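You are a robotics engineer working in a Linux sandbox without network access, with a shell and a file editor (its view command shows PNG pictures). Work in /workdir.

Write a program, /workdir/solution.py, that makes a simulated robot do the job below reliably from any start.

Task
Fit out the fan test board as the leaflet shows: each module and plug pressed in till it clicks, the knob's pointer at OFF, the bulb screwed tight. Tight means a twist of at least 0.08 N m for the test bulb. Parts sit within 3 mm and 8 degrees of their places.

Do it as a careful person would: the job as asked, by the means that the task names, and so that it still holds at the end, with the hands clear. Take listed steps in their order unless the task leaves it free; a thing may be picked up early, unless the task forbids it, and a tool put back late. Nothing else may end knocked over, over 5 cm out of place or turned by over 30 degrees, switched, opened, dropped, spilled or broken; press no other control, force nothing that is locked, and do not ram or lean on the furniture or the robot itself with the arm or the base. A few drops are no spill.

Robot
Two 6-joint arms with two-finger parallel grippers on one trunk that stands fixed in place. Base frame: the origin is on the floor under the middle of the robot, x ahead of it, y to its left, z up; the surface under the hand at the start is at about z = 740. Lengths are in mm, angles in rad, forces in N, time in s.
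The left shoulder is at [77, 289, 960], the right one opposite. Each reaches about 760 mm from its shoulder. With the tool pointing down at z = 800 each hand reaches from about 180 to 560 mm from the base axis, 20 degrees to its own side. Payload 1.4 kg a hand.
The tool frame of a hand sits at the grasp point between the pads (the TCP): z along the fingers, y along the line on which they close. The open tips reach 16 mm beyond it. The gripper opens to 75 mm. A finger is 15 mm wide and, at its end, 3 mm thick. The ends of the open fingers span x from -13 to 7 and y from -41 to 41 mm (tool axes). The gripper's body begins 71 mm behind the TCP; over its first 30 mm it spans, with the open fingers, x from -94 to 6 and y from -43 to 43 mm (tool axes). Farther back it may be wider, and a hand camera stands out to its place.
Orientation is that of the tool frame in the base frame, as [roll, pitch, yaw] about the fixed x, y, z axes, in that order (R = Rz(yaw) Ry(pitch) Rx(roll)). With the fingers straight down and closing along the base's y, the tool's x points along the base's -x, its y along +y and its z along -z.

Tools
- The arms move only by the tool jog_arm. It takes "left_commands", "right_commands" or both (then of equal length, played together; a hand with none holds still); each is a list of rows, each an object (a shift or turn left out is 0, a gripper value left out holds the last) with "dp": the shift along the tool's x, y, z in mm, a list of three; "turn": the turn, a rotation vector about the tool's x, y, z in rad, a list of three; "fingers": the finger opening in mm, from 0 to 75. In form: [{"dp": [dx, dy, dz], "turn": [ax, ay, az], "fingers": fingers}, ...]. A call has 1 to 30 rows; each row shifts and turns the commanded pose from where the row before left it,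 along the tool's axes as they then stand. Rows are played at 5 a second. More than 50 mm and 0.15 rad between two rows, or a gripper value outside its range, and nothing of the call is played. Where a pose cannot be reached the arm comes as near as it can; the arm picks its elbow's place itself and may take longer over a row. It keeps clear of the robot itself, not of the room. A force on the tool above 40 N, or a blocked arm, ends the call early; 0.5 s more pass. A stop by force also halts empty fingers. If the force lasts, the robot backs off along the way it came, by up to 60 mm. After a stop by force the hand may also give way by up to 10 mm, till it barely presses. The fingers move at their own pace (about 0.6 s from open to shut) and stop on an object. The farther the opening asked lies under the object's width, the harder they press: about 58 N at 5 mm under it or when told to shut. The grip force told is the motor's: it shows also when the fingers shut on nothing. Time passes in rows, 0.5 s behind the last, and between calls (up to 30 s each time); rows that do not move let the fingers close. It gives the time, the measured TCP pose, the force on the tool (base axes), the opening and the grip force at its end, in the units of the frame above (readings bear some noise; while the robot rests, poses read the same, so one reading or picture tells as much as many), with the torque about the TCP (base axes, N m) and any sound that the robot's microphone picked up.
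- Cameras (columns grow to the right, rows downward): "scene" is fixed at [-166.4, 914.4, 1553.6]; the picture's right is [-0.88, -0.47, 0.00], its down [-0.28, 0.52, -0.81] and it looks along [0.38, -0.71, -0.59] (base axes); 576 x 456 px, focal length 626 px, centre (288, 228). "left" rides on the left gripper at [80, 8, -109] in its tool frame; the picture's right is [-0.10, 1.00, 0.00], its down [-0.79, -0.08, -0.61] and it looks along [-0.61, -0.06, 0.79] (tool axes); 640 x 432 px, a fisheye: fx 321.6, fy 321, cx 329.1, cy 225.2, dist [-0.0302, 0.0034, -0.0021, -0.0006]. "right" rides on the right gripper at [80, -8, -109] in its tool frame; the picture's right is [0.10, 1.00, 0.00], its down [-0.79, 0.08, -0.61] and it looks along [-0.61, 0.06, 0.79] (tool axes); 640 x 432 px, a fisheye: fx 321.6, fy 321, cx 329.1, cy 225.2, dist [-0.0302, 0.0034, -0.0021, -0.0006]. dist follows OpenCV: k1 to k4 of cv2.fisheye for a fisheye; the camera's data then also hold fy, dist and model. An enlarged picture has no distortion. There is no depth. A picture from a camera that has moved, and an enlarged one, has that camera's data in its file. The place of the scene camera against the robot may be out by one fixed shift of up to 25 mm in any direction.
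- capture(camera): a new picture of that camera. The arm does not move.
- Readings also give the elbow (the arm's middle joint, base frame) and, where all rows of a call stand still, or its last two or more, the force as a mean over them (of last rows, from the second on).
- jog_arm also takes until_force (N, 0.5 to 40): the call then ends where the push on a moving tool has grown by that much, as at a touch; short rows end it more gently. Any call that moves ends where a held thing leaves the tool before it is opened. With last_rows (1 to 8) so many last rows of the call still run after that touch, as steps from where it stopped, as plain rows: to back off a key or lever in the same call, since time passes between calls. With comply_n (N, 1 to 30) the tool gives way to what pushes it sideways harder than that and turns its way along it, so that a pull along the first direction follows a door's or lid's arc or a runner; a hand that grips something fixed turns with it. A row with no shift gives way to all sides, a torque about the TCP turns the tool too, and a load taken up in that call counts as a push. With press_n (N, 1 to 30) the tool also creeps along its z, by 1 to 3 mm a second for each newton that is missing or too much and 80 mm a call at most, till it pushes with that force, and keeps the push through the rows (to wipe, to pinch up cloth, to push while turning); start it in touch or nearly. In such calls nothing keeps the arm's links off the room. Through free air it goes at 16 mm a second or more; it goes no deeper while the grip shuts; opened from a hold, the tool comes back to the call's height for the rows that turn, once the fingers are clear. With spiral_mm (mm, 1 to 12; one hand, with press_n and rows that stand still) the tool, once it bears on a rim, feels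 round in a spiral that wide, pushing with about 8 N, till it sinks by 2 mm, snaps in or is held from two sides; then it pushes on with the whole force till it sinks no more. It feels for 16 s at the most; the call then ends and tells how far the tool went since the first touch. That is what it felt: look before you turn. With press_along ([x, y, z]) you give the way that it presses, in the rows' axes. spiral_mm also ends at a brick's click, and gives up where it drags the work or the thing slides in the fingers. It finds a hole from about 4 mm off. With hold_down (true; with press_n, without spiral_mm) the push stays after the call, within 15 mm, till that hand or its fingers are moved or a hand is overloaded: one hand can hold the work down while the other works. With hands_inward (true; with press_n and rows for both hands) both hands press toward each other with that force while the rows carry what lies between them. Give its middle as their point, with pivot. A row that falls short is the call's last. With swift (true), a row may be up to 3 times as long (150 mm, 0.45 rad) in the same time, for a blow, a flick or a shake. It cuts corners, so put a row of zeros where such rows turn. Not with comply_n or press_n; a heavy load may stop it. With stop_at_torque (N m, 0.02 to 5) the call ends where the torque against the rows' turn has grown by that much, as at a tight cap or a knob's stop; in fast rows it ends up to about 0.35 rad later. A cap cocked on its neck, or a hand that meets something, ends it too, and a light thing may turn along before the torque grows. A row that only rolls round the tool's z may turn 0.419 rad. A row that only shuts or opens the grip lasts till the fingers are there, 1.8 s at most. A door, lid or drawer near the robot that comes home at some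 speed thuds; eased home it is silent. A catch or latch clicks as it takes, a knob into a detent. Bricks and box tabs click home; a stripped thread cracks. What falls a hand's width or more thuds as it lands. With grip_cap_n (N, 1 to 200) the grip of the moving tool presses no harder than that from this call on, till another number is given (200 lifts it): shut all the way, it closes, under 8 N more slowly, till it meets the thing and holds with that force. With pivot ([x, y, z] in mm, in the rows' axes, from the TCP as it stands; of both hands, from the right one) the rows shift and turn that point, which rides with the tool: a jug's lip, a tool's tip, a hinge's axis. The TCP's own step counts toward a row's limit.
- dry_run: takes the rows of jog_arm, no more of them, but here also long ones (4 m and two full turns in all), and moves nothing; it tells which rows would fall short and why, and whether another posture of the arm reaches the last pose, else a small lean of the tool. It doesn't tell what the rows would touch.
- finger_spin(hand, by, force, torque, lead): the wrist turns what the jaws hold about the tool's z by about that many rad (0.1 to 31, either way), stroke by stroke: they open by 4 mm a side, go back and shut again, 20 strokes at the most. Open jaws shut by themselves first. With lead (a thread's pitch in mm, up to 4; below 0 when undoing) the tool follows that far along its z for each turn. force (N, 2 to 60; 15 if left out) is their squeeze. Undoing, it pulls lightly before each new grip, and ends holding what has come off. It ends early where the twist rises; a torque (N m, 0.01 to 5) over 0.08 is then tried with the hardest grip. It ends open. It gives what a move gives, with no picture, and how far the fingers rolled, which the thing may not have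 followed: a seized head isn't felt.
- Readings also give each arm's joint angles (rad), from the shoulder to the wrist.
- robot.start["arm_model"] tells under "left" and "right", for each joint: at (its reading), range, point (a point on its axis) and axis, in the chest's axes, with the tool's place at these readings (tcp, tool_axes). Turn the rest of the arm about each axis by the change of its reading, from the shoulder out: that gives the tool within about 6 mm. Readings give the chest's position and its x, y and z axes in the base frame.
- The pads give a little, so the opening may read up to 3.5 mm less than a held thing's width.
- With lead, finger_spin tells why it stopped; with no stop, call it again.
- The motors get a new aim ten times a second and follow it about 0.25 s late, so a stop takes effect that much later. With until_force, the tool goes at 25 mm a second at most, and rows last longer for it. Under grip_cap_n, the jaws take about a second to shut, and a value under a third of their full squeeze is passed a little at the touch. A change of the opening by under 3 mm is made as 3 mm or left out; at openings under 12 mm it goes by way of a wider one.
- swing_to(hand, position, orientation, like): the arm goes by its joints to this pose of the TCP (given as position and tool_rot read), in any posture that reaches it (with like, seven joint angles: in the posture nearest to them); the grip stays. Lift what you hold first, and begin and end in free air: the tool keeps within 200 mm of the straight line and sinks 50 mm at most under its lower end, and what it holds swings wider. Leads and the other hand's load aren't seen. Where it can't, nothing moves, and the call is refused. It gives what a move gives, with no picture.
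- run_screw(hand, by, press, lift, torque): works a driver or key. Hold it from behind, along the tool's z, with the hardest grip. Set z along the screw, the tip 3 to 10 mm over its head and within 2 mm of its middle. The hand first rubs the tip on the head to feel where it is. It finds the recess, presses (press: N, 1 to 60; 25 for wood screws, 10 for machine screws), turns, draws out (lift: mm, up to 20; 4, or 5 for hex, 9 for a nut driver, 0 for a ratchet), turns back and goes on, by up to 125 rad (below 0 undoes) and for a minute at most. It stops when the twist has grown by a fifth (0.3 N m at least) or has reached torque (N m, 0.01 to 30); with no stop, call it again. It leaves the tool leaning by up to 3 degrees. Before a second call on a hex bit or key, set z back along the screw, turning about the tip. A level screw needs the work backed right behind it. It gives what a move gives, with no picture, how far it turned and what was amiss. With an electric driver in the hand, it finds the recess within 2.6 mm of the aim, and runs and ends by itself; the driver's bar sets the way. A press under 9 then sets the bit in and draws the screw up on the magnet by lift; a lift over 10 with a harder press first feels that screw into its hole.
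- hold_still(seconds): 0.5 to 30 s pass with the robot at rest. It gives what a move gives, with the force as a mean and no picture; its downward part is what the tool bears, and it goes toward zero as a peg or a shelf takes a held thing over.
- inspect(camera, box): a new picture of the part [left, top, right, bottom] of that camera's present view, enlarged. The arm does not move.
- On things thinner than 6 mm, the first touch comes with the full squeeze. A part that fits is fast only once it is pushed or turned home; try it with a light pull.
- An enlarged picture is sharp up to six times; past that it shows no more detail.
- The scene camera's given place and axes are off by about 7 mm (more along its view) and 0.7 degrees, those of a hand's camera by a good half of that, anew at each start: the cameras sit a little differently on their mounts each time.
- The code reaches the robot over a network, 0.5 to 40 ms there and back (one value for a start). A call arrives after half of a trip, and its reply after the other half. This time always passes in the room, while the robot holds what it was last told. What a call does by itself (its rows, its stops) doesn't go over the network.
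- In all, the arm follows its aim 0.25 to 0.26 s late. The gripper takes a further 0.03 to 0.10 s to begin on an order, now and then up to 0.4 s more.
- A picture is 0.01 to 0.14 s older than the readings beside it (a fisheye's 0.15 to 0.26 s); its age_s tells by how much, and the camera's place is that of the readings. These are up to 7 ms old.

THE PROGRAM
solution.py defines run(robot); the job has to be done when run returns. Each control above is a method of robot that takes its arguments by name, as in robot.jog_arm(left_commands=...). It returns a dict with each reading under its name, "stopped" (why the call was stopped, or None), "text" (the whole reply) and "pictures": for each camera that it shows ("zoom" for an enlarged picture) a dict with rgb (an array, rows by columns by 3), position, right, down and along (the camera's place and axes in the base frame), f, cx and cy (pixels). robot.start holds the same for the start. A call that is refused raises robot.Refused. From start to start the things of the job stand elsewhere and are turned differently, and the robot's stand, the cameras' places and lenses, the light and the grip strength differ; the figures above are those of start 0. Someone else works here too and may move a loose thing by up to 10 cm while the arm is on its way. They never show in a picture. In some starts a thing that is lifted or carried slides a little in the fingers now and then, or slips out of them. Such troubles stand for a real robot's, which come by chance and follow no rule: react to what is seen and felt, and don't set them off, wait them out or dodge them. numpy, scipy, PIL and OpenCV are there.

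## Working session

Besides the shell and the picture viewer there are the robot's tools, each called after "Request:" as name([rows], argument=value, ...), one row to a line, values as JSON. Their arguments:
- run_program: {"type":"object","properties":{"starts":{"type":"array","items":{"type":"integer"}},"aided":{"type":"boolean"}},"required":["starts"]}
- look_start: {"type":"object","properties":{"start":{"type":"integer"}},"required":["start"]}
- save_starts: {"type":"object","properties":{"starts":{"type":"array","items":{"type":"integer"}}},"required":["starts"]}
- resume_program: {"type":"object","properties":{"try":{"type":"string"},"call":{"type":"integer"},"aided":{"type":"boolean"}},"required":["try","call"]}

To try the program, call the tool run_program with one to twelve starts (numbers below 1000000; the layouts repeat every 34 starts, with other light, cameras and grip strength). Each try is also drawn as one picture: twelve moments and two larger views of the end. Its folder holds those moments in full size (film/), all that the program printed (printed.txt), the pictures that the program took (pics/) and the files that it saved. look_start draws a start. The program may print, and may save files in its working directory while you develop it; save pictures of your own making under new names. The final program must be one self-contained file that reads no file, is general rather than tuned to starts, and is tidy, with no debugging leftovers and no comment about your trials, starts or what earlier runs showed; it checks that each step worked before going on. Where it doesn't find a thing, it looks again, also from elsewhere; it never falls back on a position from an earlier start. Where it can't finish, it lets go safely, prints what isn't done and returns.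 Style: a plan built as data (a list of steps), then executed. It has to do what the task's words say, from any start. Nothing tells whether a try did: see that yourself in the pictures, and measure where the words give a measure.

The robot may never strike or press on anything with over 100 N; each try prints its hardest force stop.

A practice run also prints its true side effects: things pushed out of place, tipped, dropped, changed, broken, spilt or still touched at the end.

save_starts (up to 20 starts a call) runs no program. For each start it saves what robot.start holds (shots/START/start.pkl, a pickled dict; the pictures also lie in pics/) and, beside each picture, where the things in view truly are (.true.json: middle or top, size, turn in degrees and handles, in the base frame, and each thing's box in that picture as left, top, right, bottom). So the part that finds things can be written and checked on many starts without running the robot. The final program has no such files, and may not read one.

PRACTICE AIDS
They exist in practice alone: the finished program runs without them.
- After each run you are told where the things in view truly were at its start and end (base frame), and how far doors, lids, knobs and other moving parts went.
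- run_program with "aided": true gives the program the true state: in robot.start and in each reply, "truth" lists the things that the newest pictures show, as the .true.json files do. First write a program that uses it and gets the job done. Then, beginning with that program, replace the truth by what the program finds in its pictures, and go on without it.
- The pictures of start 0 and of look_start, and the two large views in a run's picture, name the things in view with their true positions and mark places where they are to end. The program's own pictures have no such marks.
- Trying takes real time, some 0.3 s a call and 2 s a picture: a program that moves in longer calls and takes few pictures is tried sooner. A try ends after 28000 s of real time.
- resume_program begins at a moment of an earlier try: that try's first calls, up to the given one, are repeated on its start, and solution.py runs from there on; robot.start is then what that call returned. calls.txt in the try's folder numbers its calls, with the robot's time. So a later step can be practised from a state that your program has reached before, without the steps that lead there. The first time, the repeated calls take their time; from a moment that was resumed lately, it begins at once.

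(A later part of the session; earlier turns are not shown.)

```bash
cd /workdir && cat src/50_arm.py src/80_start.py src/62_fetch.py; cat dev/t_log.py
```

```text
# ---------------------------------------------------------------- moving an arm

JOINT_DRAG = np.radians([0.55, 0.66, 0.3, 1.15, 1.25, 0.9])
LOAD_DRAG = np.radians([0, 0.105, 0.13, 0.2, 0.2, 0])
LOAD_DROOP = np.radians([0, 0.028, 0.035, 0, 0, 0])
JOINT_STICK = np.radians([0.3, 0.2, 0.15, 0.8, 0.6, 0.6])
NUDGE_GAIN = np.array([0.65, 1, 1, 0.52, 0.48, 0.5])
JOINT_LAG = np.array([0.06, 0.06, 0.06, 0.15, 0.15, 0.15])
JOINT_SPRING = np.array([80, 80, 80, 10, 10, 10])
GEAR_PLAY = np.radians([0.18, 0, 0, 0, 0, 0])
ROW_TIME, ROW_GRAIN = 0.2, np.repeat([0.1, 1e-4], 3)


class Trouble(Exception):
    """A step didn't go as it should."""


class Arm:
    """One arm with its hand and camera. Poses are true ones, joint angles are as they read at ease."""

    def __init__(self, robot, hand):
        self.robot, self.hand, self.side = robot, hand, SIDES[hand]
        self.model = Calibration(self.side)
        self.lens, self.white = robot.start["pictures"][hand], np.ones(3)
        self.q = self.command = self.read(robot.start)
        self.flank, self.more_drag, self.more_droop = np.zeros((3, 6))
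        self.stick = np.array([JOINT_STICK, JOINT_STICK])
        self.gap, self.reply = robot.start[hand + "_grip_width"], robot.start
        self.told = chain(self.side, self.q)[0]
        self.part, self.held, self.pinched, self.strikes, self.clicks = None, np.eye(4), 0.0, 0, 0

    def read(self, reply):
        """The joint angles that agree best with the joint and the tool readings."""
        q = np.delete(np.array(reply[self.hand + "_joint angles"], float), 2)
        told = frame(Rotation.from_euler("xyz", reply[self.hand + "_tool_rot"]).as_matrix(), reply[self.hand + "_position"])
        weights = np.array([3.3] * 3 + [1100] * 3)
        J = jacobian(self.side, q) * weights[:, None]
        return q + np.linalg.solve(J.T @ J + np.eye(6) * 1700 ** 2, J.T @ (offset(chain(self.side, q)[0], told) * weights))

    def note(self, reply, idle=False):
        """Takes in a reply. Motors that pull read ahead of their links; idle joints are known to have stayed."""
        q = self.read(reply)
        lead = self.command - self.holding(q)
        q = q - GEAR_PLAY * np.tanh(lead / math.radians(0.16)) - GEAR_GIVE * JOINT_SPRING * lead
        self.q = np.where(idle & (abs(q - self.q) < math.radians(0.15)), self.q, q)
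        self.gap, self.reply = reply[self.hand + "_grip_width"], reply
        self.listen(reply)
        if self.part:
            self.part.pose = self.tool @ self.held

    def listen(self, reply):
        """Counts the parts that are heard to snap in, less those that pop out again."""
        sounds = str(reply.get("heard"))
        self.clicks += sounds.count("snap") - sounds.count("pop")

    @property
    def tool(self):
        return self.model.tool(self.q)

    @property
    def slipped(self):
        return self.part is not None and self.gap < self.pinched - 7

    def slopes(self, point):
        """How a point of the tool's frame shifts, and the tool turns, with each joint."""
        return jacobian(self.side, self.q + self.model.errors[:6], point)

    def drag(self, q):
        """How far each joint trails its command."""
        return JOINT_DRAG + LOAD_DRAG * abs(load(self.side, q))

    def holding(self, q):
        """The command under which the joints rest at q with no pull either way."""
        weight = 8e-9 * self.part.shape.volume if self.part else 0
        return q - LOAD_DROOP * load(self.side, q) - self.more_droop + weight * jacobian(self.side, q, (0, 0, 20))[..., 2, :] / JOINT_SPRING

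    def pushing(self, q, force, point=(0, 0, 8)):
        """The command under which the tool, held at q, presses down with force N through a point of its frame."""
        levers = jacobian(self.side, q + self.model.errors[:6], point)[..., 2, :] / 1000
        return self.holding(q) - force * levers * (1 / JOINT_SPRING + GEAR_GIVE)

    def resting(self, q, way):
        """The command that holds q with the play taken up on the flank that the last motion, which went this way, has left."""
        self.flank = np.where(abs(way) > 0.5, np.sign(way), self.flank)
        return self.holding(q) + 1.9 * GEAR_PLAY * self.flank

    def reach(self, T):
        q = self.model.joints(T)
        if np.isnan(q).any():
            raise Trouble("out of reach")
        return q

    def row(self, pose):
        """The row that takes the robot's commanded pose to pose. The robot rounds it, which mustn't add up."""
        step = (twist_of(inv(self.told) @ pose) / ROW_GRAIN).round() * ROW_GRAIN
        self.told = self.told @ twist(step)
        return {"dp": step[:3].tolist(), "turn": step[3:].tolist()}

    def send(self, commands, fingers=None, idle=False, **options):
        """Plays joint commands, a row each, or more where a row would be too long."""
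        commands = np.array([self.command, *commands])
        poses = chain(self.side, commands)[0]
        steps = twist_of(inv(poses[:-1]) @ poses[1:])
        counts = 1 + np.maximum(norm(steps[:, :3]) / 43, norm(steps[:, 3:]) / 0.13).astype(int)
        commands = np.vstack([np.linspace(a, b, n + 1)[1:] for a, b, n in zip(commands, commands[1:], counts)])
        for batch in np.array_split(commands, math.ceil(len(commands) / 30)):
            rows = [self.row(pose) for pose in chain(self.side, batch)[0]]
            if fingers is not None:
                rows[0]["fingers"] = float(fingers)
            reply = self.robot.jog_arm(**{self.hand + "_commands": rows}, **options)
            fault = reply["stopped"] or ("out of reach" in reply["text"] and "it can't go there")
            self.command = self.holding(self.read(reply)) if fault else batch[-1]
            self.note(reply, idle)
            if fault:
                self.anchor()
                raise Trouble(f"the {self.hand} arm was stopped: {fault}")
            if self.slipped:
                raise Trouble(f"the {self.part.kind} has slipped out")

    def anchor(self):
        """Sets the robot's commanded pose, which rows only shift and turn, to a known one where the arm is."""
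        self.command = self.holding(self.q)
        T = chain(self.side, self.command)[0]
        position, angles = T[:3, 3].round(1), Rotation.from_matrix(T[:3, :3]).as_euler("xyz").round(4)
        self.told = frame(Rotation.from_euler("xyz", angles).as_matrix(), position)
        with suppress(self.robot.Refused):
            self.note(self.robot.swing_to(hand=self.hand, position=position.tolist(), orientation=angles.tolist(),
                                          like=np.insert(self.command, 2, 0).tolist()))

    def follow(self, path, speed, fingers=None, force=0):
        """Runs along joint angles that are given closely, leading the joints by their friction and lag, and pressing down with force N."""
        poses = chain(self.side, path)[0]
        steps = twist_of(inv(poses[:-1]) @ poses[1:])
        length = np.r_[0, np.cumsum(np.max([norm(steps[:, :3]), 330 * norm(steps[:, 3:]), 260 * abs(np.diff(path, axis=0)).max(1)], 0))]
        count = 3 + int(length[-1] / (speed * ROW_TIME))
        strides = np.minimum(np.minimum(np.arange(count), np.arange(count)[::-1]) + 0.7, 3)
        marks = np.r_[0, np.cumsum(strides)] / strides.sum() * length[-1]
        path = np.array([np.interp(marks, length, column) for column in path.T]).T
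        rate = np.diff(path, axis=0) / ROW_TIME
        way = np.tanh(np.diff(path, axis=0) / strides[:, None] * strides.sum() / math.radians(0.2))
        commands = self.pushing(path[1:], force) + way * (self.drag(path[1:]) + self.more_drag)
        commands[:-1] += (rate[:-1] + rate[1:]) / 2 * JOINT_LAG
        self.send([*commands, commands[-1], self.resting(path[-1], way[-1])], fingers)
        if speed > 35 and not force:
            self.learn(way[-1] * (abs(way[-1]) > 0.9), path[-1], 0.2)

    def glide(self, goal, speed=60.0, fingers=None):
        """Moves the tool straight to the pose goal."""
        self.follow(self.reach(between(self.tool, goal, np.linspace(0, 1, 12))), speed, fingers)

    def learn(self, way, goal, rate):
        """Takes a shortfall in free air as a sign of more friction, or of a pull against that way."""
        short = rate / 2 * np.clip(way * (goal - self.q), -0.006, 0.006)
        self.more_drag = np.clip(self.more_drag + short, -0.3 * JOINT_DRAG - 0.002, 0.4 * JOINT_DRAG + 0.002)
        self.more_droop = np.clip(self.more_droop - way * short, -0.005, 0.005)

    def nudge(self, step):
        """Turns joints by small angles against their friction: shoulder and elbow by a steady pull, the others by a pulse."""
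        way, before = np.sign(step) * (abs(step) > math.radians(0.04)), self.q
        entries, steady = ((way > 0) * 1, np.arange(6)), (way != 0) & (NUDGE_GAIN == 1)
        kick = self.holding(before) + way * (self.drag(before) + self.stick[entries] + abs(step) / NUDGE_GAIN)
        pull, kick = np.where(steady, kick, self.resting(before, 0 * way)), np.where(way != 0, kick, self.resting(before, 0 * way))
        self.send([pull] * (2 if steady.any() else 0) + [kick] + [self.resting(before + way * abs(step), way)] * 2, idle=way == 0)
        moved = way * (self.q - before)
        lesson = np.clip(0.5 * (abs(step) - moved) / NUDGE_GAIN + 0.002 * (moved < 0.0006), -0.006, 0.006)
        self.stick[entries] = np.clip(self.stick[entries] + abs(way) * lesson, JOINT_STICK - 0.01, JOINT_STICK + 0.018)

    def settle(self, goal, held=np.eye(4), mm=(0.7, 0.7, 1.2), degrees=(1, 1, 0.8), tries=6, slant=(0, 0)):
        """Nudges the arm till the frame held, given in the tool's, is at goal within mm and degrees along the base's axes.

        With slant, the goal shifts sideways by so much for each mm that the frame is too high.
        """
        weights = np.diag(1 / np.r_[mm, np.radians(degrees)])
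        weights[:2, 2] = -np.divide(slant, mm[:2])
        for attempt in range(tries + 1):
            off = weights @ offset(self.tool @ held, goal)
            if abs(off).max() < 1 or attempt == tries:
                return abs(off).max()
            J = weights @ self.slopes(held[:3, 3])
            for joints in ([3], [4], [3, 4], [3, 4, 5], [0, 3, 4, 5], [1, 3, 4, 5], [2, 3, 4, 5], [0, 1, 3, 4, 5], range(6)):
                step = np.zeros(6)
                step[joints] = np.linalg.solve(J[:, joints].T @ J[:, joints] + np.eye(len(joints)) * 30 ** 2, J[:, joints].T @ off)
                if abs(off - J @ step).max() < 0.7:
                    break
            self.nudge(step)

    def grip(self, opening, force=200):
        self.send([self.command], np.clip(opening, 0, 75), grip_cap_n=force)

    def shoot(self, points):
        """An enlarged picture that takes in the points, as far as the camera sees them."""
        c = apply(inv(self.tool @ self.model.mount), points)
        aside = np.minimum(np.arctan2(norm(c[:, :2]), c[:, 2]), 0.8)
        uv = unit(c[:, :2]) * (aside * self.lens["f"])[:, None] + [self.lens["cx"], self.lens["cy"]]
        size = np.array(self.lens["rgb"].shape[1::-1])
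        low = np.clip(uv.min(0), 0, size - 40)
        box = np.r_[low, np.clip(uv.max(0), low + 40, size)].round().astype(int)
        reply = self.robot.inspect(camera=self.hand, box=box.tolist())
        self.listen(reply)
        return View(reply["pictures"]["zoom"], self.tool @ self.model.mount, finger_covers(self.tool, self.gap, 1.0), self.white)


def lazy_route(nodes, passable):
    """The shortest way from the first node to the second, trying only the links that it would take."""
    cost, tried = cdist(nodes * [1.6, 1.6, 1.2, 1, 1, 1], nodes * [1.6, 1.6, 1.2, 1, 1, 1]) + 0.5, set()
    for _ in range(150):
        before = dijkstra(cost, indices=1, return_predecessors=True)[1]
        if before[0] < 0:
            break
        way = [0]
        while way[-1] != 1:
            way.append(before[way[-1]])
        for a, b in zip(way, way[1:]):
            if (a, b) not in tried and not passable(nodes[a], nodes[b]):
                cost[a, b] = cost[b, a] = 0
                break
            tried.add((a, b))
        else:
            return way
    return None


# ---------------------------------------------------------------- getting to know the room

ABOVE_ALL = Thing("parts", np.eye(4), block((150, 900), (-900, 900), (700, 820)))
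SURVEY = [(side, x, y) for side, rows in ((-1, (-30, -220, -410)), (1, (-70, 130, 320))) for k, y in enumerate(rows)
          for x in (-165, 10, 190)[::1 - 2 * (k % 2)]]


def find_board(view):
    """Fits the board to a view, in which it may lie anywhere on the table."""
    low, step = np.array([250, -350]), 2.5
    uv = view.pixels(at(grid(np.arange(low[0], 850, step), np.arange(low[1], 400, step)), PLATE)).reshape(240, 300, 2)
    top = np.float32(cv2.remap(view.rgb, np.float32(uv), None, cv2.INTER_LINEAR).min(2))
    best = (-np.inf, None)
    for yaw, scale in grid(np.radians(np.arange(-114, -65, 4)), [0.92, 1, 1.08]):
        template = np.zeros((96, 144), np.float32)
        for corners, value in [(PLATE_OUTLINE, 1)] + [(rect(w - 3.6, 40.4, x, y), 0) for x, y, w in WINDOWS]:
            uv = (corners @ rz(yaw)[:2, :2].T * scale / step + [48, 72])[:, ::-1]
            cv2.fillConvexPoly(template, np.int32(uv * 8), value, shift=3)
        _, value, _, (u, v) = cv2.minMaxLoc(cv2.matchTemplate(top, template - cv2.GaussianBlur(template, (0, 0), 8), cv2.TM_CCORR))
        if value > best[0]:
            best = value, frame(rz(yaw), [*(low + step * np.array([v + 48, u + 72])), PLATE])
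    fits = [fit_shape([view], BOARD, best[1] @ shift(*near), stiffness(25, 5), 12) for near in grid([-8, 0, 8], [-8, 0, 8])]
    return fit_shape([view], BOARD, max(fits, key=lambda fit: fit.score).pose, stiffness(25, 5), 2, most=600)


def first_look(cell):
    """Finds the board roughly, from high up."""
    cell.fixed = [BEAM, Thing("all", shift(z=40), ABOVE_ALL.shape), Thing("far", np.eye(4), block((620, 900), (-900, 900), (700, 1050)))]
    for arm in cell.arms:
        arm.anchor()
    for arm in cell.arms:
        cell.park(cell.other(arm))
        cell.travel(arm, arm.reach(pointing([380, 110 * arm.side, 1020], -0.25 * arm.side, 0.45)), 0)
        fit = find_board(arm.shoot(at(grid([330, 720], [-250, 280]), PLATE)))
        trace("board %.2f" % fit.score, fit.pose[:3, 3].round())  #dev
        if fit.score > 0.5:
            cell.board = frame(rz(heading(fit.pose[:3, 0])), [*fit.pose[:2, 3], PLATE])
            cell.fixed = [Thing(t.kind, t.pose, t.shape, t.pad + 25) for t in furniture(cell.board)[1:] + [ABOVE_ALL]] + [BEAM]
            return
    raise Trouble("the board isn't seen")


def sight_board(cell, arm):
    """Looks at the board in nine postures that differ widely, and takes the camera's white from its plate."""
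    cell.park(cell.other(arm))
    q = np.vstack([cell.outlooks(arm, apply(cell.board, [-x * arm.side, 0, 0]), [270, 340]) for x in (0, 70)])
    q, weights = q[arm.model.tool(q)[:, 2, 2] < -0.7], np.array([2, 1.5, 1, 1.3, 1.5, 0.8])
    todo, sightings, colours = [np.argmin(abs(q - q.mean(0)) @ weights)], [], []
    while len(todo) < 9:
        todo.append(cdist(q * weights, q[todo] * weights).min(1).argmax())
    while todo:
        with suppress(Trouble):
            cell.travel(arm, q[todo.pop(abs(q[todo] - arm.q).max(1).argmin())], 0)
            view = arm.shoot(apply(cell.board, at(PLATE_OUTLINE * 1.1, 0)))
            fit = find_board(view)
            if fit.score > 0.55:
                sightings.append(Sighting(arm.hand, arm.q, inv(view.camera) @ fit.pose, fit.information))
                plate = apply(fit.pose, at(grid(np.arange(-120, 140, 20), [-3, 3]), 0))
                colours += [view.rgb[v, u] for u, v in view.pixels(plate[view.shows(plate)]).astype(int)]
    if len(sightings) < 5:
        raise Trouble(f"the {arm.hand} camera can't make out the board")
    arm.white = np.median(colours, 0) / np.median(colours, 0).mean()
    return sightings


def overlook(cell, arm, place):
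    """A view of the table round a place, from above, in a list that is empty if the arm can't get there."""
    cell.park(cell.other(arm))
    points = at(circle(140, *place[:2], 12), TABLE + 15)
    return [arm.shoot(points)] if vantage(cell, arm, (points + points.mean(0)) / 2, [320, 370], lambda rays: -1.7 * norm(rays[:, :2])) else []


def survey(cell):
    return [view for side, x, y in SURVEY for view in overlook(cell, cell.arms[side < 0], cell.board[:2, 3] + [x, y])]


def missing(cell):
    return list((Counter(step.kind for step in PLAN) - Counter(part.kind for part in cell.parts)).elements())


def take_stock(cell, views, least):
    """Adds the missing parts that show in the views with at least so much credit: first as they usually lie, then in any way."""
    for usual in (True, False):
        if missing(cell):
            found = find_parts(views, missing(cell), cell.board, cell.fixed + cell.parts, usual, least, cell.ghosts)
            cell.parts += found
            trace("found", len(found), [(t.kind, t.middle.round().tolist()) for t in found if len(found) < 5], "missing", missing(cell))  #dev


def set_up(cell):
    """Calibrates both arms on the board, and finds the racks and the parts."""
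    first_look(cell)
    sightings = [sighting for arm in cell.arms for sighting in sight_board(cell, arm)]
    models, cell.board = calibrate(sightings, cell.board)
    for arm in cell.arms:
        arm.model = models[arm.hand]
    R = np.array([twist_of(inv(cell.board) @ models[s.hand].tool(s.q) @ models[s.hand].mount @ s.seen) for s in sightings])  #dev
    trace(len(sightings), "rms", deg6(R.std(0)), cell.board[:2, 3].round(1), np.degrees(heading(cell.board[:3, 0])).round(1))  #dev
    cell.fixed = furniture(cell.board) + [ABOVE_ALL]
    views = survey(cell)
    cell.fixed = furniture(cell.board) + find_racks(views, cell.board)
    take_stock(cell, views, 0.5)


def search(cell):
    """Looks for the parts whose places aren't known: round where one was last seen, and then all over the table."""
    if cell.last_seen is not None:
        place, cell.last_seen, views = cell.last_seen, None, []
        for arm in sorted(cell.arms, key=lambda arm: -arm.side * place[1]):
            views += overlook(cell, arm, place)
            take_stock(cell, views, 0.54)
            if not missing(cell):
                return
    take_stock(cell, survey(cell), 0.46)


# ---------------------------------------------------------------- grips for parts that lie far off or hemmed in

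# The tool's pose in the part's frame, the way by which the hand comes and goes, and the tool's pose in the room when the grip was chosen.
Grip = namedtuple("Grip", "cost arm tool width back pose")
FETCH = 10.0


def spare(*q):
    """How far each joint stays from its limits in all of these postures."""
    return np.minimum(np.subtract(q, JOINT_LOW), JOINT_HIGH - q).min(0)


def way_up(tools):
    """The steepest way up that runs along the pads."""
    return unit(UP - tools[..., :3, 1] * tools[..., 2:3, 1])


@cache
def surface(shape):
    """Points spread over a shape, with their normals."""
    near = np.vstack([grid(*[np.arange(a + 0.4, b, 2.6) for a, b in zip(shape.low, shape.high)]), shape.corners])
    found = []
    for hull in shape.hulls:
        depth = near @ hull[:, :3].T - hull[:, 3]
        normals, depth = hull[depth.argmax(1), :3], depth.max(1)
        points = near - normals * depth[:, None]
        found.append(np.c_[points, normals][(depth > -2.4) & (depth < 0.3) & (shape.distance(points) > -0.15)])
    found = np.vstack(found)
    found = np.float32(found[np.unique((found / np.repeat([2.4, 1], 3)).round(), axis=0, return_index=True)[1]])
    return found[:, :3], found[:, 3:]


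def pinch(part, tools):
    """For each tool pose: how far aside the part lies between the pads, its width there, and how well they would hold it, in mm."""
    points, normals = surface(part.shape)
    back = np.float32(inv(tools) @ part.pose)
    x, y, z = (back[:, k, :3] @ points.T + back[:, k, 3:] for k in range(3))
    facing = back[:, 1, :3] @ normals.T
    inside = np.minimum(np.minimum(16 - z, 6.5 - x), 0.73 * (x + 6.5 + 0.93 * (16 - z)))
    ends, depths, places = [], [], []
    for sign in (1, -1):
        end = np.where(inside > -1.5, sign * y, -99).max(1)
        firm = np.minimum(np.minimum(inside, z + 18), np.minimum(40 * (sign * facing - 0.84), 2 * (sign * y - end[:, None]) + 7)).clip(None, 4.5)
        weights = np.maximum(firm - firm.max(1, keepdims=True) + 1, 0)
        ends.append(end)
        depths.append(firm.max(1))
        places.append(np.c_[(weights * x).sum(1), (weights * z).sum(1)] / weights.sum(1)[:, None])
    width = ends[0] + ends[1]
    return (ends[0] - ends[1]) / 2, width, np.minimum(np.minimum(*depths), 9 - 18 * norm(places[0] - places[1]) / np.maximum(width, 8))


def evolve(rng, rate, seeds, spread):
    """Breeds from the seeds the one that rates highest."""
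    merits = np.concatenate([rate(batch) for batch in np.array_split(seeds, 1 + len(seeds) // 1500)])
    for generation in range(8):
        best = np.argsort(-merits)[:60]
        young = np.repeat(seeds[best], 12, 0)
        young = young + rng.normal(size=young.shape) * spread * 0.75 ** generation
        seeds, merits = np.vstack([seeds[best], young]), np.r_[merits[best], rate(young)]
    return seeds[merits.argmax()], merits.max()


def likeness(grips, arm, tools):
    """How much the arm's tool poses are like those of the grips."""
    return sum(np.exp(-norm(tools[:, :3, :3] - grip.pose[:3, :3]).sum(1) / 0.8 - norm(tools[:, :3, 3] - grip.pose[:3, 3]) / 40)
               for grip in grips if grip.arm is arm)


def fetch_grip(cell, part, things, ready=None):
    """The grip, in any direction, that has the widest margins in hold, room and reach; by preference like one that is made ready."""
    def poses(x):
        return frame(rz(x[:, 3]) @ ry(-x[:, 4]) @ DOWN @ rz(x[:, 5]), part.middle + x[:, :3]) @ shift(z=-12)

    def rate(arm, x):
        tools, merits = poses(x), np.full(len(x), -np.inf)
        index = np.flatnonzero(np.isfinite(arm.model.joints(tools)).all(1))
        aside, width, hold = pinch(part, tools[index])
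        tools = tools[index] @ shift(y=aside.clip(-40, 40))
        q, above = arm.model.joints(np.array([tools, frame(p=45 * way_up(tools)) @ tools]))
        good = (spare(q, above).min(1) > 0) & (hold > -8)
        if good.any():
            centres, radii = arm_balls(arm.model, q[good], width[good] + 5)
            fingers = clearance(centres[:, radii == 0], 0, things, 8)
            body = clearance(centres[:, radii > 0], radii[radii > 0], things + [part], 12)
            margins = np.c_[hold[good] - 2, fingers, 0.6 * (body - 1), 60 * spare(q, above)[good].min(1), (72 - width[good]) / 2]
            merits[index[good]] = (-np.log(np.exp(-1.5 * margins).sum(1)) / 1.5 - 0.4 * tools[good, 2, 1] ** 2
                                   - 0.8 * likeness(cell.shunned, arm, tools[good]) + 0.5 * (likeness([ready] * bool(ready), arm, tools[good]) - bool(ready)))
        return merits

    grips = []
    for arm in cell.arms:
        points = apply(part.pose, cell.rng.choice(surface(part.shape)[0], 9000)) - part.middle
        bearing = heading(part.middle - [60, 300 * arm.side, 0])
        seeds = np.c_[points, cell.rng.normal(bearing, 0.8, 9000), cell.rng.uniform(0, 1.25, 9000), cell.rng.normal(0, 1, 9000)]
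        if ready:
            yaw, lean, spin = Rotation.from_matrix(ready.pose[:3, :3] @ DOWN @ rx(1e-4)).as_euler("ZYZ")
            seeds[:1000] = cell.rng.normal([*(apply(ready.pose, [0, 0, 12]) - part.middle), yaw + np.pi, lean, np.pi - spin], [2] * 3 + [0.03] * 3, (1000, 6))
        x, merit = evolve(cell.rng, partial(rate, arm), seeds, np.array([4, 4, 3, 0.15, 0.1, 0.15]))
        aside, width, _ = pinch(part, poses(x[None]))
        tool = poses(x[None])[0] @ shift(y=aside[0])
        grips.append(Grip(FETCH - merit - 0.5 * bool(ready), arm, inv(part.pose) @ tool, width[0], way_up(tool), tool))
    return min(grips, key=lambda grip: grip.cost)




import pickle,time,os
np.set_printoptions(precision=1,suppress=True,linewidth=170)
LOG={'shots':[],'calls':[],'notes':[]}
def show6(T): return np.r_[T[:3,3],np.degrees(turn_of(T[:3,:3]))]
def deg6(x): return np.r_[x[:3],np.degrees(x[3:])]
_shoot=Arm.shoot;_note=Arm.note;TAG=[''];NOW=[0];_print=print;TRACE=open('trace.txt','w')
def trace(*a): _print('%4.0f'%NOW[0],*a,file=TRACE,flush=True)
def print(*a): _print('%4.0f'%NOW[0],*a,flush=True);trace('!!!',*a)
def desc(T):
    z=T[:3,2];return '%d@%d%s'%(np.degrees(np.arccos(min(1,-z[2]))),np.degrees(heading(z)) if z[2]>-.999 else np.degrees(heading(-T[:3,0])),'h' if T[2,0]>.05 else '')
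def shoot(arm,pts):
    v=_shoot(arm,pts);LOG['shots'].append(dict(hand=arm.hand,q=arm.q,gap=arm.gap,tag=TAG[0],f=v.f,cx=v.middle[0]+.5,cy=v.middle[1]+.5,time=NOW[0],call=len(LOG['calls']),camera=v.camera,white=arm.white,
        parts=[(t.kind,t.pose) for t in CELL[0].parts] if CELL else [],part=CELL[0].parts.index(arm.part) if arm.part else None));v.shot=LOG['shots'][-1];return v
_move=View.move
def move(v,m): _move(v,m);v.shot['camera']=v.camera
View.move=move
CELL=[];_init=Cell.__init__
def init(c,robot): _init(c,robot);CELL[:]=[c]
Cell.__init__=init
def note(arm,reply,idle=False):
    _note(arm,reply,idle);NOW[0]=reply['time_s']
    if reply.get('heard') and reply['heard']!='snap': trace('HEARD',reply['heard'])
    LOG['calls'].append(dict(hand=arm.hand,tag=TAG[0],cmd=arm.command,q=arm.q,reply={k:v for k,v in reply.items() if k not in('pictures','truth','text')}))
Arm.shoot=shoot;Arm.note=note
START=os.getcwd().split('start')[-1];_set_up=set_up;USE_CACHE=False
def set_up(c):
    f='/workdir/tmp/found%s.pkl'%START
    if USE_CACHE and os.path.exists(f):
        b,R,F,E,W=pickle.load(open(f,'rb'));c.board=b
        for a in c.arms:
            a.model=Calibration(a.side,E[a.hand]);a.anchor()
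            if isinstance(W,dict): a.white=W[a.hand]
        c.fixed=furniture(b)+[Thing(n,p,RACKS[n][1]) for n,p in R];c.parts=[Thing(n,p) for n,p in F]
    else:
        _set_up(c)
        pickle.dump((c.board,[(t.kind,t.pose) for t in c.fixed if t.kind in RACKS],[(t.kind,t.pose) for t in c.parts],{a.hand:a.model.errors for a in c.arms},{a.hand:a.white for a in c.arms}),open('found.pkl','wb'))
    LOG['errors']={a.hand:a.model.errors for a in c.arms};LOG['board']=c.board;LOG['racks']=[(t.kind,t.pose) for t in c.fixed if t.kind in RACKS]
_run=run
def run(robot):
    try: _run(robot)
    finally:
        import resource;c=CELL[0];LOG['errors']={a.hand:a.model.errors for a in c.arms};LOG['board']=c.board
        pickle.dump(LOG,open('log.pkl','wb'));print('cpu %.0f rss %d clicks %d'%(time.process_time(),resource.getrusage(0).ru_maxrss/1000,c.clicks))
```

```bash
cd /workdir && for k in 0 12 14; do echo "== $k"; grep -E "=====|  *F |in seat|HEARD|!!!" runs/028_start$k/trace.txt | cut -c1-110 | awk '/=====/{printf "\n%s | ", $0; next} /F /{last=$0; next} {if(last!=""){printf "%s | ", last; last=""}; printf "%s | ", $0}' | tr -s ' ' | cut -c1-260; done
```

```text
== 0

 151 ===== bulb holder | 205 F 25 [-0.5 1.4 -0.7 -0.1 0.3 -0.1] 0 | 206 in seat 0.73 shown 0.68 [ 0. -0.2 0. -0.1 0. 0. ] | 
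 210 ===== capacitor socket | 241 F 20 [-0.4 -0. -0.1 0.2 -0. -0.1] 0 | 242 in seat 0.86 shown 0.60 [ 0.1 -0.1 -0.1 0.2 0. -0. ] | 
 246 ===== two-pin socket | 294 F 20 [-0.9 1.7 0.1 0. -0.2 0.2] 0 | 295 in seat 0.65 shown 0.54 [ 0.1 -0. 0.4 -0. -0.8 0.1] | 
 298 ===== three-pin socket | 369 F 20 [-0.5 -0.3 0.3 0.1 0.2 -0.1] 0 | 370 in seat 0.79 shown 0.66 [-0.1 -0. -0. 0. -0.1 -0. ] | 
 373 ===== main switch | 409 F 20 [-0.7 0. 0.2 0.1 0.3 0.1] 0 | 410 in seat 0.84 shown 0.54 [-0.1 0. -0.1 0. -0.1 -0.1] | 
 414 ===== fuse base | 450 F 20 [ 0.7 1.2 0.6 -0. -0.1 0.1] 0 | 452 in seat 0.76 shown 0.68 [ 0. -0.1 0.4 -0.2 0. -0. ] | 
 455 ===== pilot lamp | 487 F 20 [-0.5 0.8 -0.5 0.1 0.3 0. ] 0 | 488 in seat 0.86 shown 0.48 [-0.1 -0.1 -0.4 -0. -0.1 0.1] | 
 492 ===== rocker switch | 532 F 20 [-0.9 0.1 0.4 -0.1 0.2 -0. ] 0 | 533 in seat 0.70 shown 0.67 [-0. -0. 0.1 -0.3 -0.1 0. ] | 
 536 ===== rocker switch | 590 F 20 [ 0.5 -0.4 0.7 0. 0.1 -0.4] 0 | 591 in seat 0.65 shown 0.66 [-0.1 0. 0.4 0.2 0.1 -0.2] | 
 594 ===== rocker switch | 658 F 20 [ 0.5 0.5 0.3 -0.1 -0.4 0.2] 0 | 659 in seat 0.75 shown 0.68 [-0.1 0.1 -0.2 0.1 -0.1 -0.1] | 
 663 ===== fan regulator | 672 !!! fan regulator: the fan regulator isn't where it was | 714 F 20 [-0.9 0.8 1. 0.4 -0.2 -0.1] 0 | 716 in seat 0.68 shown 0.71 [ 0.1 0.1 0.5 -0.2 0.1 0. ] | 
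 719 ===== bulb | 772 in seat 0.65 shown 0.83 [ 0.1 0. 7. 0. -0.3 0. ] | 792 in seat 0.78 shown 0.81 [-0.3 0. 5.4 0. 1.4 -0. ] | 818 in seat 0.76 shown 0.81 [-0.2 0. 4.5 -0. 1.5 -0. ] | 841 in seat 0.76 shown 0.81 [-0.2 0. 3.9 0. 1. -0. ] | 860 in seat 0.75 sh
1020 ===== fuse carrier | 1071 !!! fuse carrier: the fuse carrier isn't where it was | 1158 F 20 [ 0.2 0.5 -0.5 0.9 -0.4 -0.1] 0 | 1158 in seat 0.90 shown 0.61 [-0.2 0.1 -1. -0.1 -0.2 -0.2] | 
1162 ===== knob | 1250 in seat 0.60 shown 0.49 [-0. -0. -0.3 -0.2 0.2 0. ] | 
1253 ===== capacitor | 1305 !!! capacitor: the capacitor isn't where it was | 1359 F 20 [-1.1 0.7 0.6 -0.3 0.1 -0.1] 0 | 1360 in seat 0.74 shown 0.59 [-0.2 0. 0.5 -0. -0.1 -0. ] | 
1368 ===== capacitor | 1481 F 20 [ 1.2 1.6 2. 0. -0.2 0.2] 0 | 1482 in seat 0.70 shown 0.60 [ 0. 0. 0.8 -0. -0. 0. ] | 
1492 ===== neon tester | 1546 F 20 [-0.3 0.1 -0.9 -0.3 0. 0.1] 0 | 1547 in seat 0.83 shown 0.57 [-0. 0. -0.2 -0.1 0.3 -0. ] | 
1550 ===== three-pin plug | 1581 F 20 [-0.4 0.3 0.8 0.5 0.1 -0.2] 0 | 1582 in seat 0.81 shown 0.79 [ 0.1 -0.1 0.4 0.1 0.2 -0.2] | 1586 !!! All parts are fitted. | 1591 !!! cpu 94 rss 1061 clicks 17 | 
== 12

 153 ===== bulb holder | 218 F 20 [ 0.6 0.6 -0.8 -0. 0.1 0.1] 0 | 220 in seat 0.81 shown 0.66 [-0. -0.1 0.2 0.1 0.1 -0. ] | 
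 223 ===== capacitor socket | 286 HEARD pop | 381 !!! capacitor socket: the capacitor socket won't enter | 406 F 20 [-2. -1.4 -2.1 -0.1 0.1 -0.1] 0 | 408 in seat 0.88 shown 0.59 [ 0. 0. -0.1 -0. 0.1 0. ] | 
 416 ===== two-pin socket | 457 F 25 [-1.1 1. -0.2 -0. 0. 0.2] 0 | 458 in seat 0.72 shown 0.59 [ 0. 0. -0. 0. -0.2 -0.1] | 
 461 ===== three-pin socket | 532 F 25 [-0.8 0.3 0.5 0.1 0.2 0.1] 0 | 533 in seat 0.66 shown 0.66 [-0. -0. 0. 0. -0.3 -0. ] | 
 537 ===== main switch | 572 F 20 [-0.5 -0.4 -0.3 0.3 -0.1 -0.1] 0 | 573 in seat 0.76 shown 0.57 [ 0. 0.1 -0.8 -0.1 -0.1 -0.2] | 
 576 ===== fuse base | 608 F 20 [ 0.3 -1.1 -0.1 -0.3 -0. -0. ] 0 | 609 in seat 0.82 shown 0.51 [ 0. -0.1 0.2 -0.1 0. 0. ] | 
 612 ===== pilot lamp | 643 F 20 [-0.9 -1.8 -1.8 -0.3 -0. -0.3] 0 | 644 in seat 0.76 shown 0.47 [-0.1 -0. -0.1 -0.2 0. 0.1] | 
 648 ===== rocker switch | 685 F 20 [-3.1 -2.3 0.1 -0.1 0.6 -0.3] 0 | 686 in seat 0.63 shown 0.64 [-0. -0. -0.3 0.1 -0.3 -0.1] | 
 690 ===== rocker switch | 727 F 20 [-0.7 0.1 1.7 0.1 0. -0.3] 0 | 728 in seat 0.67 shown 0.66 [-0.1 0. 0.4 0. 0. -0.3] | 
 732 ===== rocker switch | 772 F 20 [-1.1 0.3 -0.1 0.2 0.3 0. ] 0 | 773 in seat 0.58 shown 0.55 [-0.1 0. 0.1 0.2 0.2 -0.2] | 
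 776 ===== fan regulator | 812 F 25 [-0.5 -0.6 0.3 -0.1 0.1 -0.1] 0 | 813 in seat 0.72 shown 0.72 [-0. -0. -0.3 -0. 0.1 0.1] | 
 816 ===== bulb | 864 HEARD pop | 884 in seat 0.71 shown 0.81 [-0.3 -0.2 5.7 -0.4 1.7 -0. ] | 913 in seat 0.68 shown 0.80 [-0. 0.1 5.9 0.2 -0.5 -0. ] | 934 in seat 0.73 shown 0.79 [-0. 0. 5. 0.1 -0.1 -0. ] | 958 in seat 0.74 shown 0.79 [-0.1 0.1 4.3 0.1 -0.1 0
1128 ===== fuse carrier | 1230 F 20 [-1.7 0.2 -0.9 -0.2 0.4 -0.2] 0 | 1231 in seat 0.85 shown 0.36 [-0.1 0. -0.3 -0. -0.1 -0. ] | 
1240 ===== knob | 1274 F 20 [-0.6 0. -1.3 -0.4 -0.1 0.2] 0 | 1276 in seat 0.57 shown 0.40 [-0.2 -0.2 -0.7 -0.8 0.8 0.1] | 
1279 ===== capacitor | 1364 F 20 [ 0.4 -0. 0.6 -0.4 0.1 -0.1] 0 | 1365 in seat 0.75 shown 0.70 [-0. 0. 0.8 -0.1 -0. 0. ] | 
1373 ===== capacitor | 1448 F 13 [-0.5 -0.5 0.5 -0.3 -0.2 -0.1] 0 | 1450 in seat 0.78 shown 0.64 [-0. 0. 0.8 -0. -0.2 0. ] | 
1458 ===== neon tester | 1520 F 20 [ 0.6 -0.5 -0.1 0.2 -0.2 -0.1] 0 | 1521 in seat 0.84 shown 0.56 [ 0. -0.1 -0.2 0.2 0.2 0.1] | 
1524 ===== three-pin plug | 1595 F 20 [ 0.4 -1.2 -0.4 0. -0. -0.2] 0 | 1597 in seat 0.81 shown 0.58 [ 0.1 -0. 0.2 0.1 -0. 0.1] | 1600 !!! All parts are fitted. | 1604 !!! cpu 58 rss 1110 clicks 17 | 
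== 14

 145 ===== bulb holder | 218 F 25 [ 0.2 1.5 -1.1 0.2 0.1 0.1] 0 | 220 in seat 0.81 shown 0.63 [-0.1 0.2 0.2 0.1 -0. -0.1] | 
 223 ===== capacitor socket | 270 F 20 [ 1. 0.3 -0.4 -0.2 -0.3 -0.1] 0 | 271 in seat 0.90 shown 0.59 [ 0.1 0. 0. 0. 0.1 -0. ] | 
 275 ===== two-pin socket | 325 F 20 [ 0.4 0.2 0. -0.3 -0.1 0.1] 0 | 326 in seat 0.76 shown 0.53 [ 0. -0. 0.1 -0. -0.1 -0. ] | 
 329 ===== three-pin socket | 405 F 20 [-0.9 0.5 1.1 -0.2 0.1 0. ] 0 | 406 in seat 0.72 shown 0.58 [ 0. 0.1 -0. 0.1 -0. -0.2] | 
 409 ===== main switch | 452 F 20 [-0.4 -1.4 -0.5 0.3 -0.1 -0.2] 0 | 453 in seat 0.78 shown 0.68 [-0.3 0.1 -0.4 0.1 -0.2 -0.1] | 
 457 ===== fuse base | 489 F 25 [-0.6 -2.3 -0.3 -0.3 0.2 -0.2] 0 | 490 in seat 0.84 shown 0.66 [-0. 0. 0.1 0.1 0. -0.1] | 
 493 ===== pilot lamp | 562 F 20 [-1.4 -2.9 -0.8 -0.1 0.1 -0.3] 0 | 563 in seat 0.87 shown 0.65 [-0.3 0.1 -0.2 0.1 -0.2 -0.1] | 
 567 ===== rocker switch | 603 F 20 [-1.4 -0.7 0.2 0.2 0. -0. ] 0 | 604 in seat 0.68 shown 0.64 [-0. -0. -0.5 0. -0.2 0. ] | 
 608 ===== rocker switch | 656 F 20 [-1.8 -0.2 -0.6 0.1 0.3 -0.1] 0 | 657 in seat 0.71 shown 0.38 [-0.1 -0.1 0.1 -0.1 -0.1 0.1] | 
 660 ===== rocker switch | 757 F 20 [-1.1 -0.9 -0. 0. 0.2 -0. ] 0 | 758 in seat 0.58 shown 0.33 [-0.3 0.1 6.1 0.9 0.6 0. ] | 762 !!! rocker switch: the rocker switch hasn't clicked home, and stands 6.1 mm high | 763 in seat 0.38 shown 0.74 [-0.3 -0.1 13.4 -1.5
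 801 ===== fan regulator | 839 F 20 [-1. -1.8 -0.2 -0. -0.1 -0.3] 0 | 840 in seat 0.60 shown 0.64 [ 0. 0.1 -0. -0. -0.3 -0.2] | 
 844 ===== bulb | 868 !!! bulb: the fingers can't get round the bulb | 981 in seat 0.70 shown 0.81 [-0.3 -0.3 6.1 -1. 1.8 0. ] | 1009 in seat 0.70 shown 0.80 [-0. -0. 6.1 0.1 0.3 0. ] | 1030 in seat 0.72 shown 0.79 [-0.1 -0.1 5.1 -0.2 0.9 -0. ] | 1052 in seat 
1227 ===== fuse carrier | 1301 F 20 [-1.7 -2.2 -0.6 0.1 0.3 -0.3] 0 | 1302 in seat 0.91 shown 0.37 [-0. -0. -0.5 0. -0. 0. ] | 
1305 ===== knob | 1381 in seat 0.79 shown 0.64 [-0.1 -0. -0.1 -0. -0. 0. ] | 
1390 ===== capacitor | 1442 F 13 [ 1.4 -1.9 2. -0.3 -0.2 -0. ] 0 | 1443 in seat 0.74 shown 0.60 [-0.1 0.1 0.6 0. -0. 0. ] | 
1451 ===== capacitor | 1532 F 20 [ 0.5 0.5 0.7 0.3 -0.2 0. ] 0 | 1534 in seat 0.78 shown 0.62 [-0. -0. 0.8 0.1 -0.1 0. ] | 
1542 ===== neon tester | 1585 F 20 [ 0.7 -1.5 0. -0.3 -0.2 -0.5] 0 | 1586 in seat 0.76 shown 0.44 [-0. 0. 0.1 -0. 0.2 -0.1] | 
1589 ===== three-pin plug | 1669 F 20 [ 1.6 0.2 2.4 -0.5 -0.6 -0.3] 0 | 1670 in seat 0.72 shown 0.33 [ 0. 0. 0.1 -0.3 -0.2 -0.1] | 1674 !!! All parts are fitted. | 1679 !!! cpu 98 rss 1132 clicks 17 | 
```

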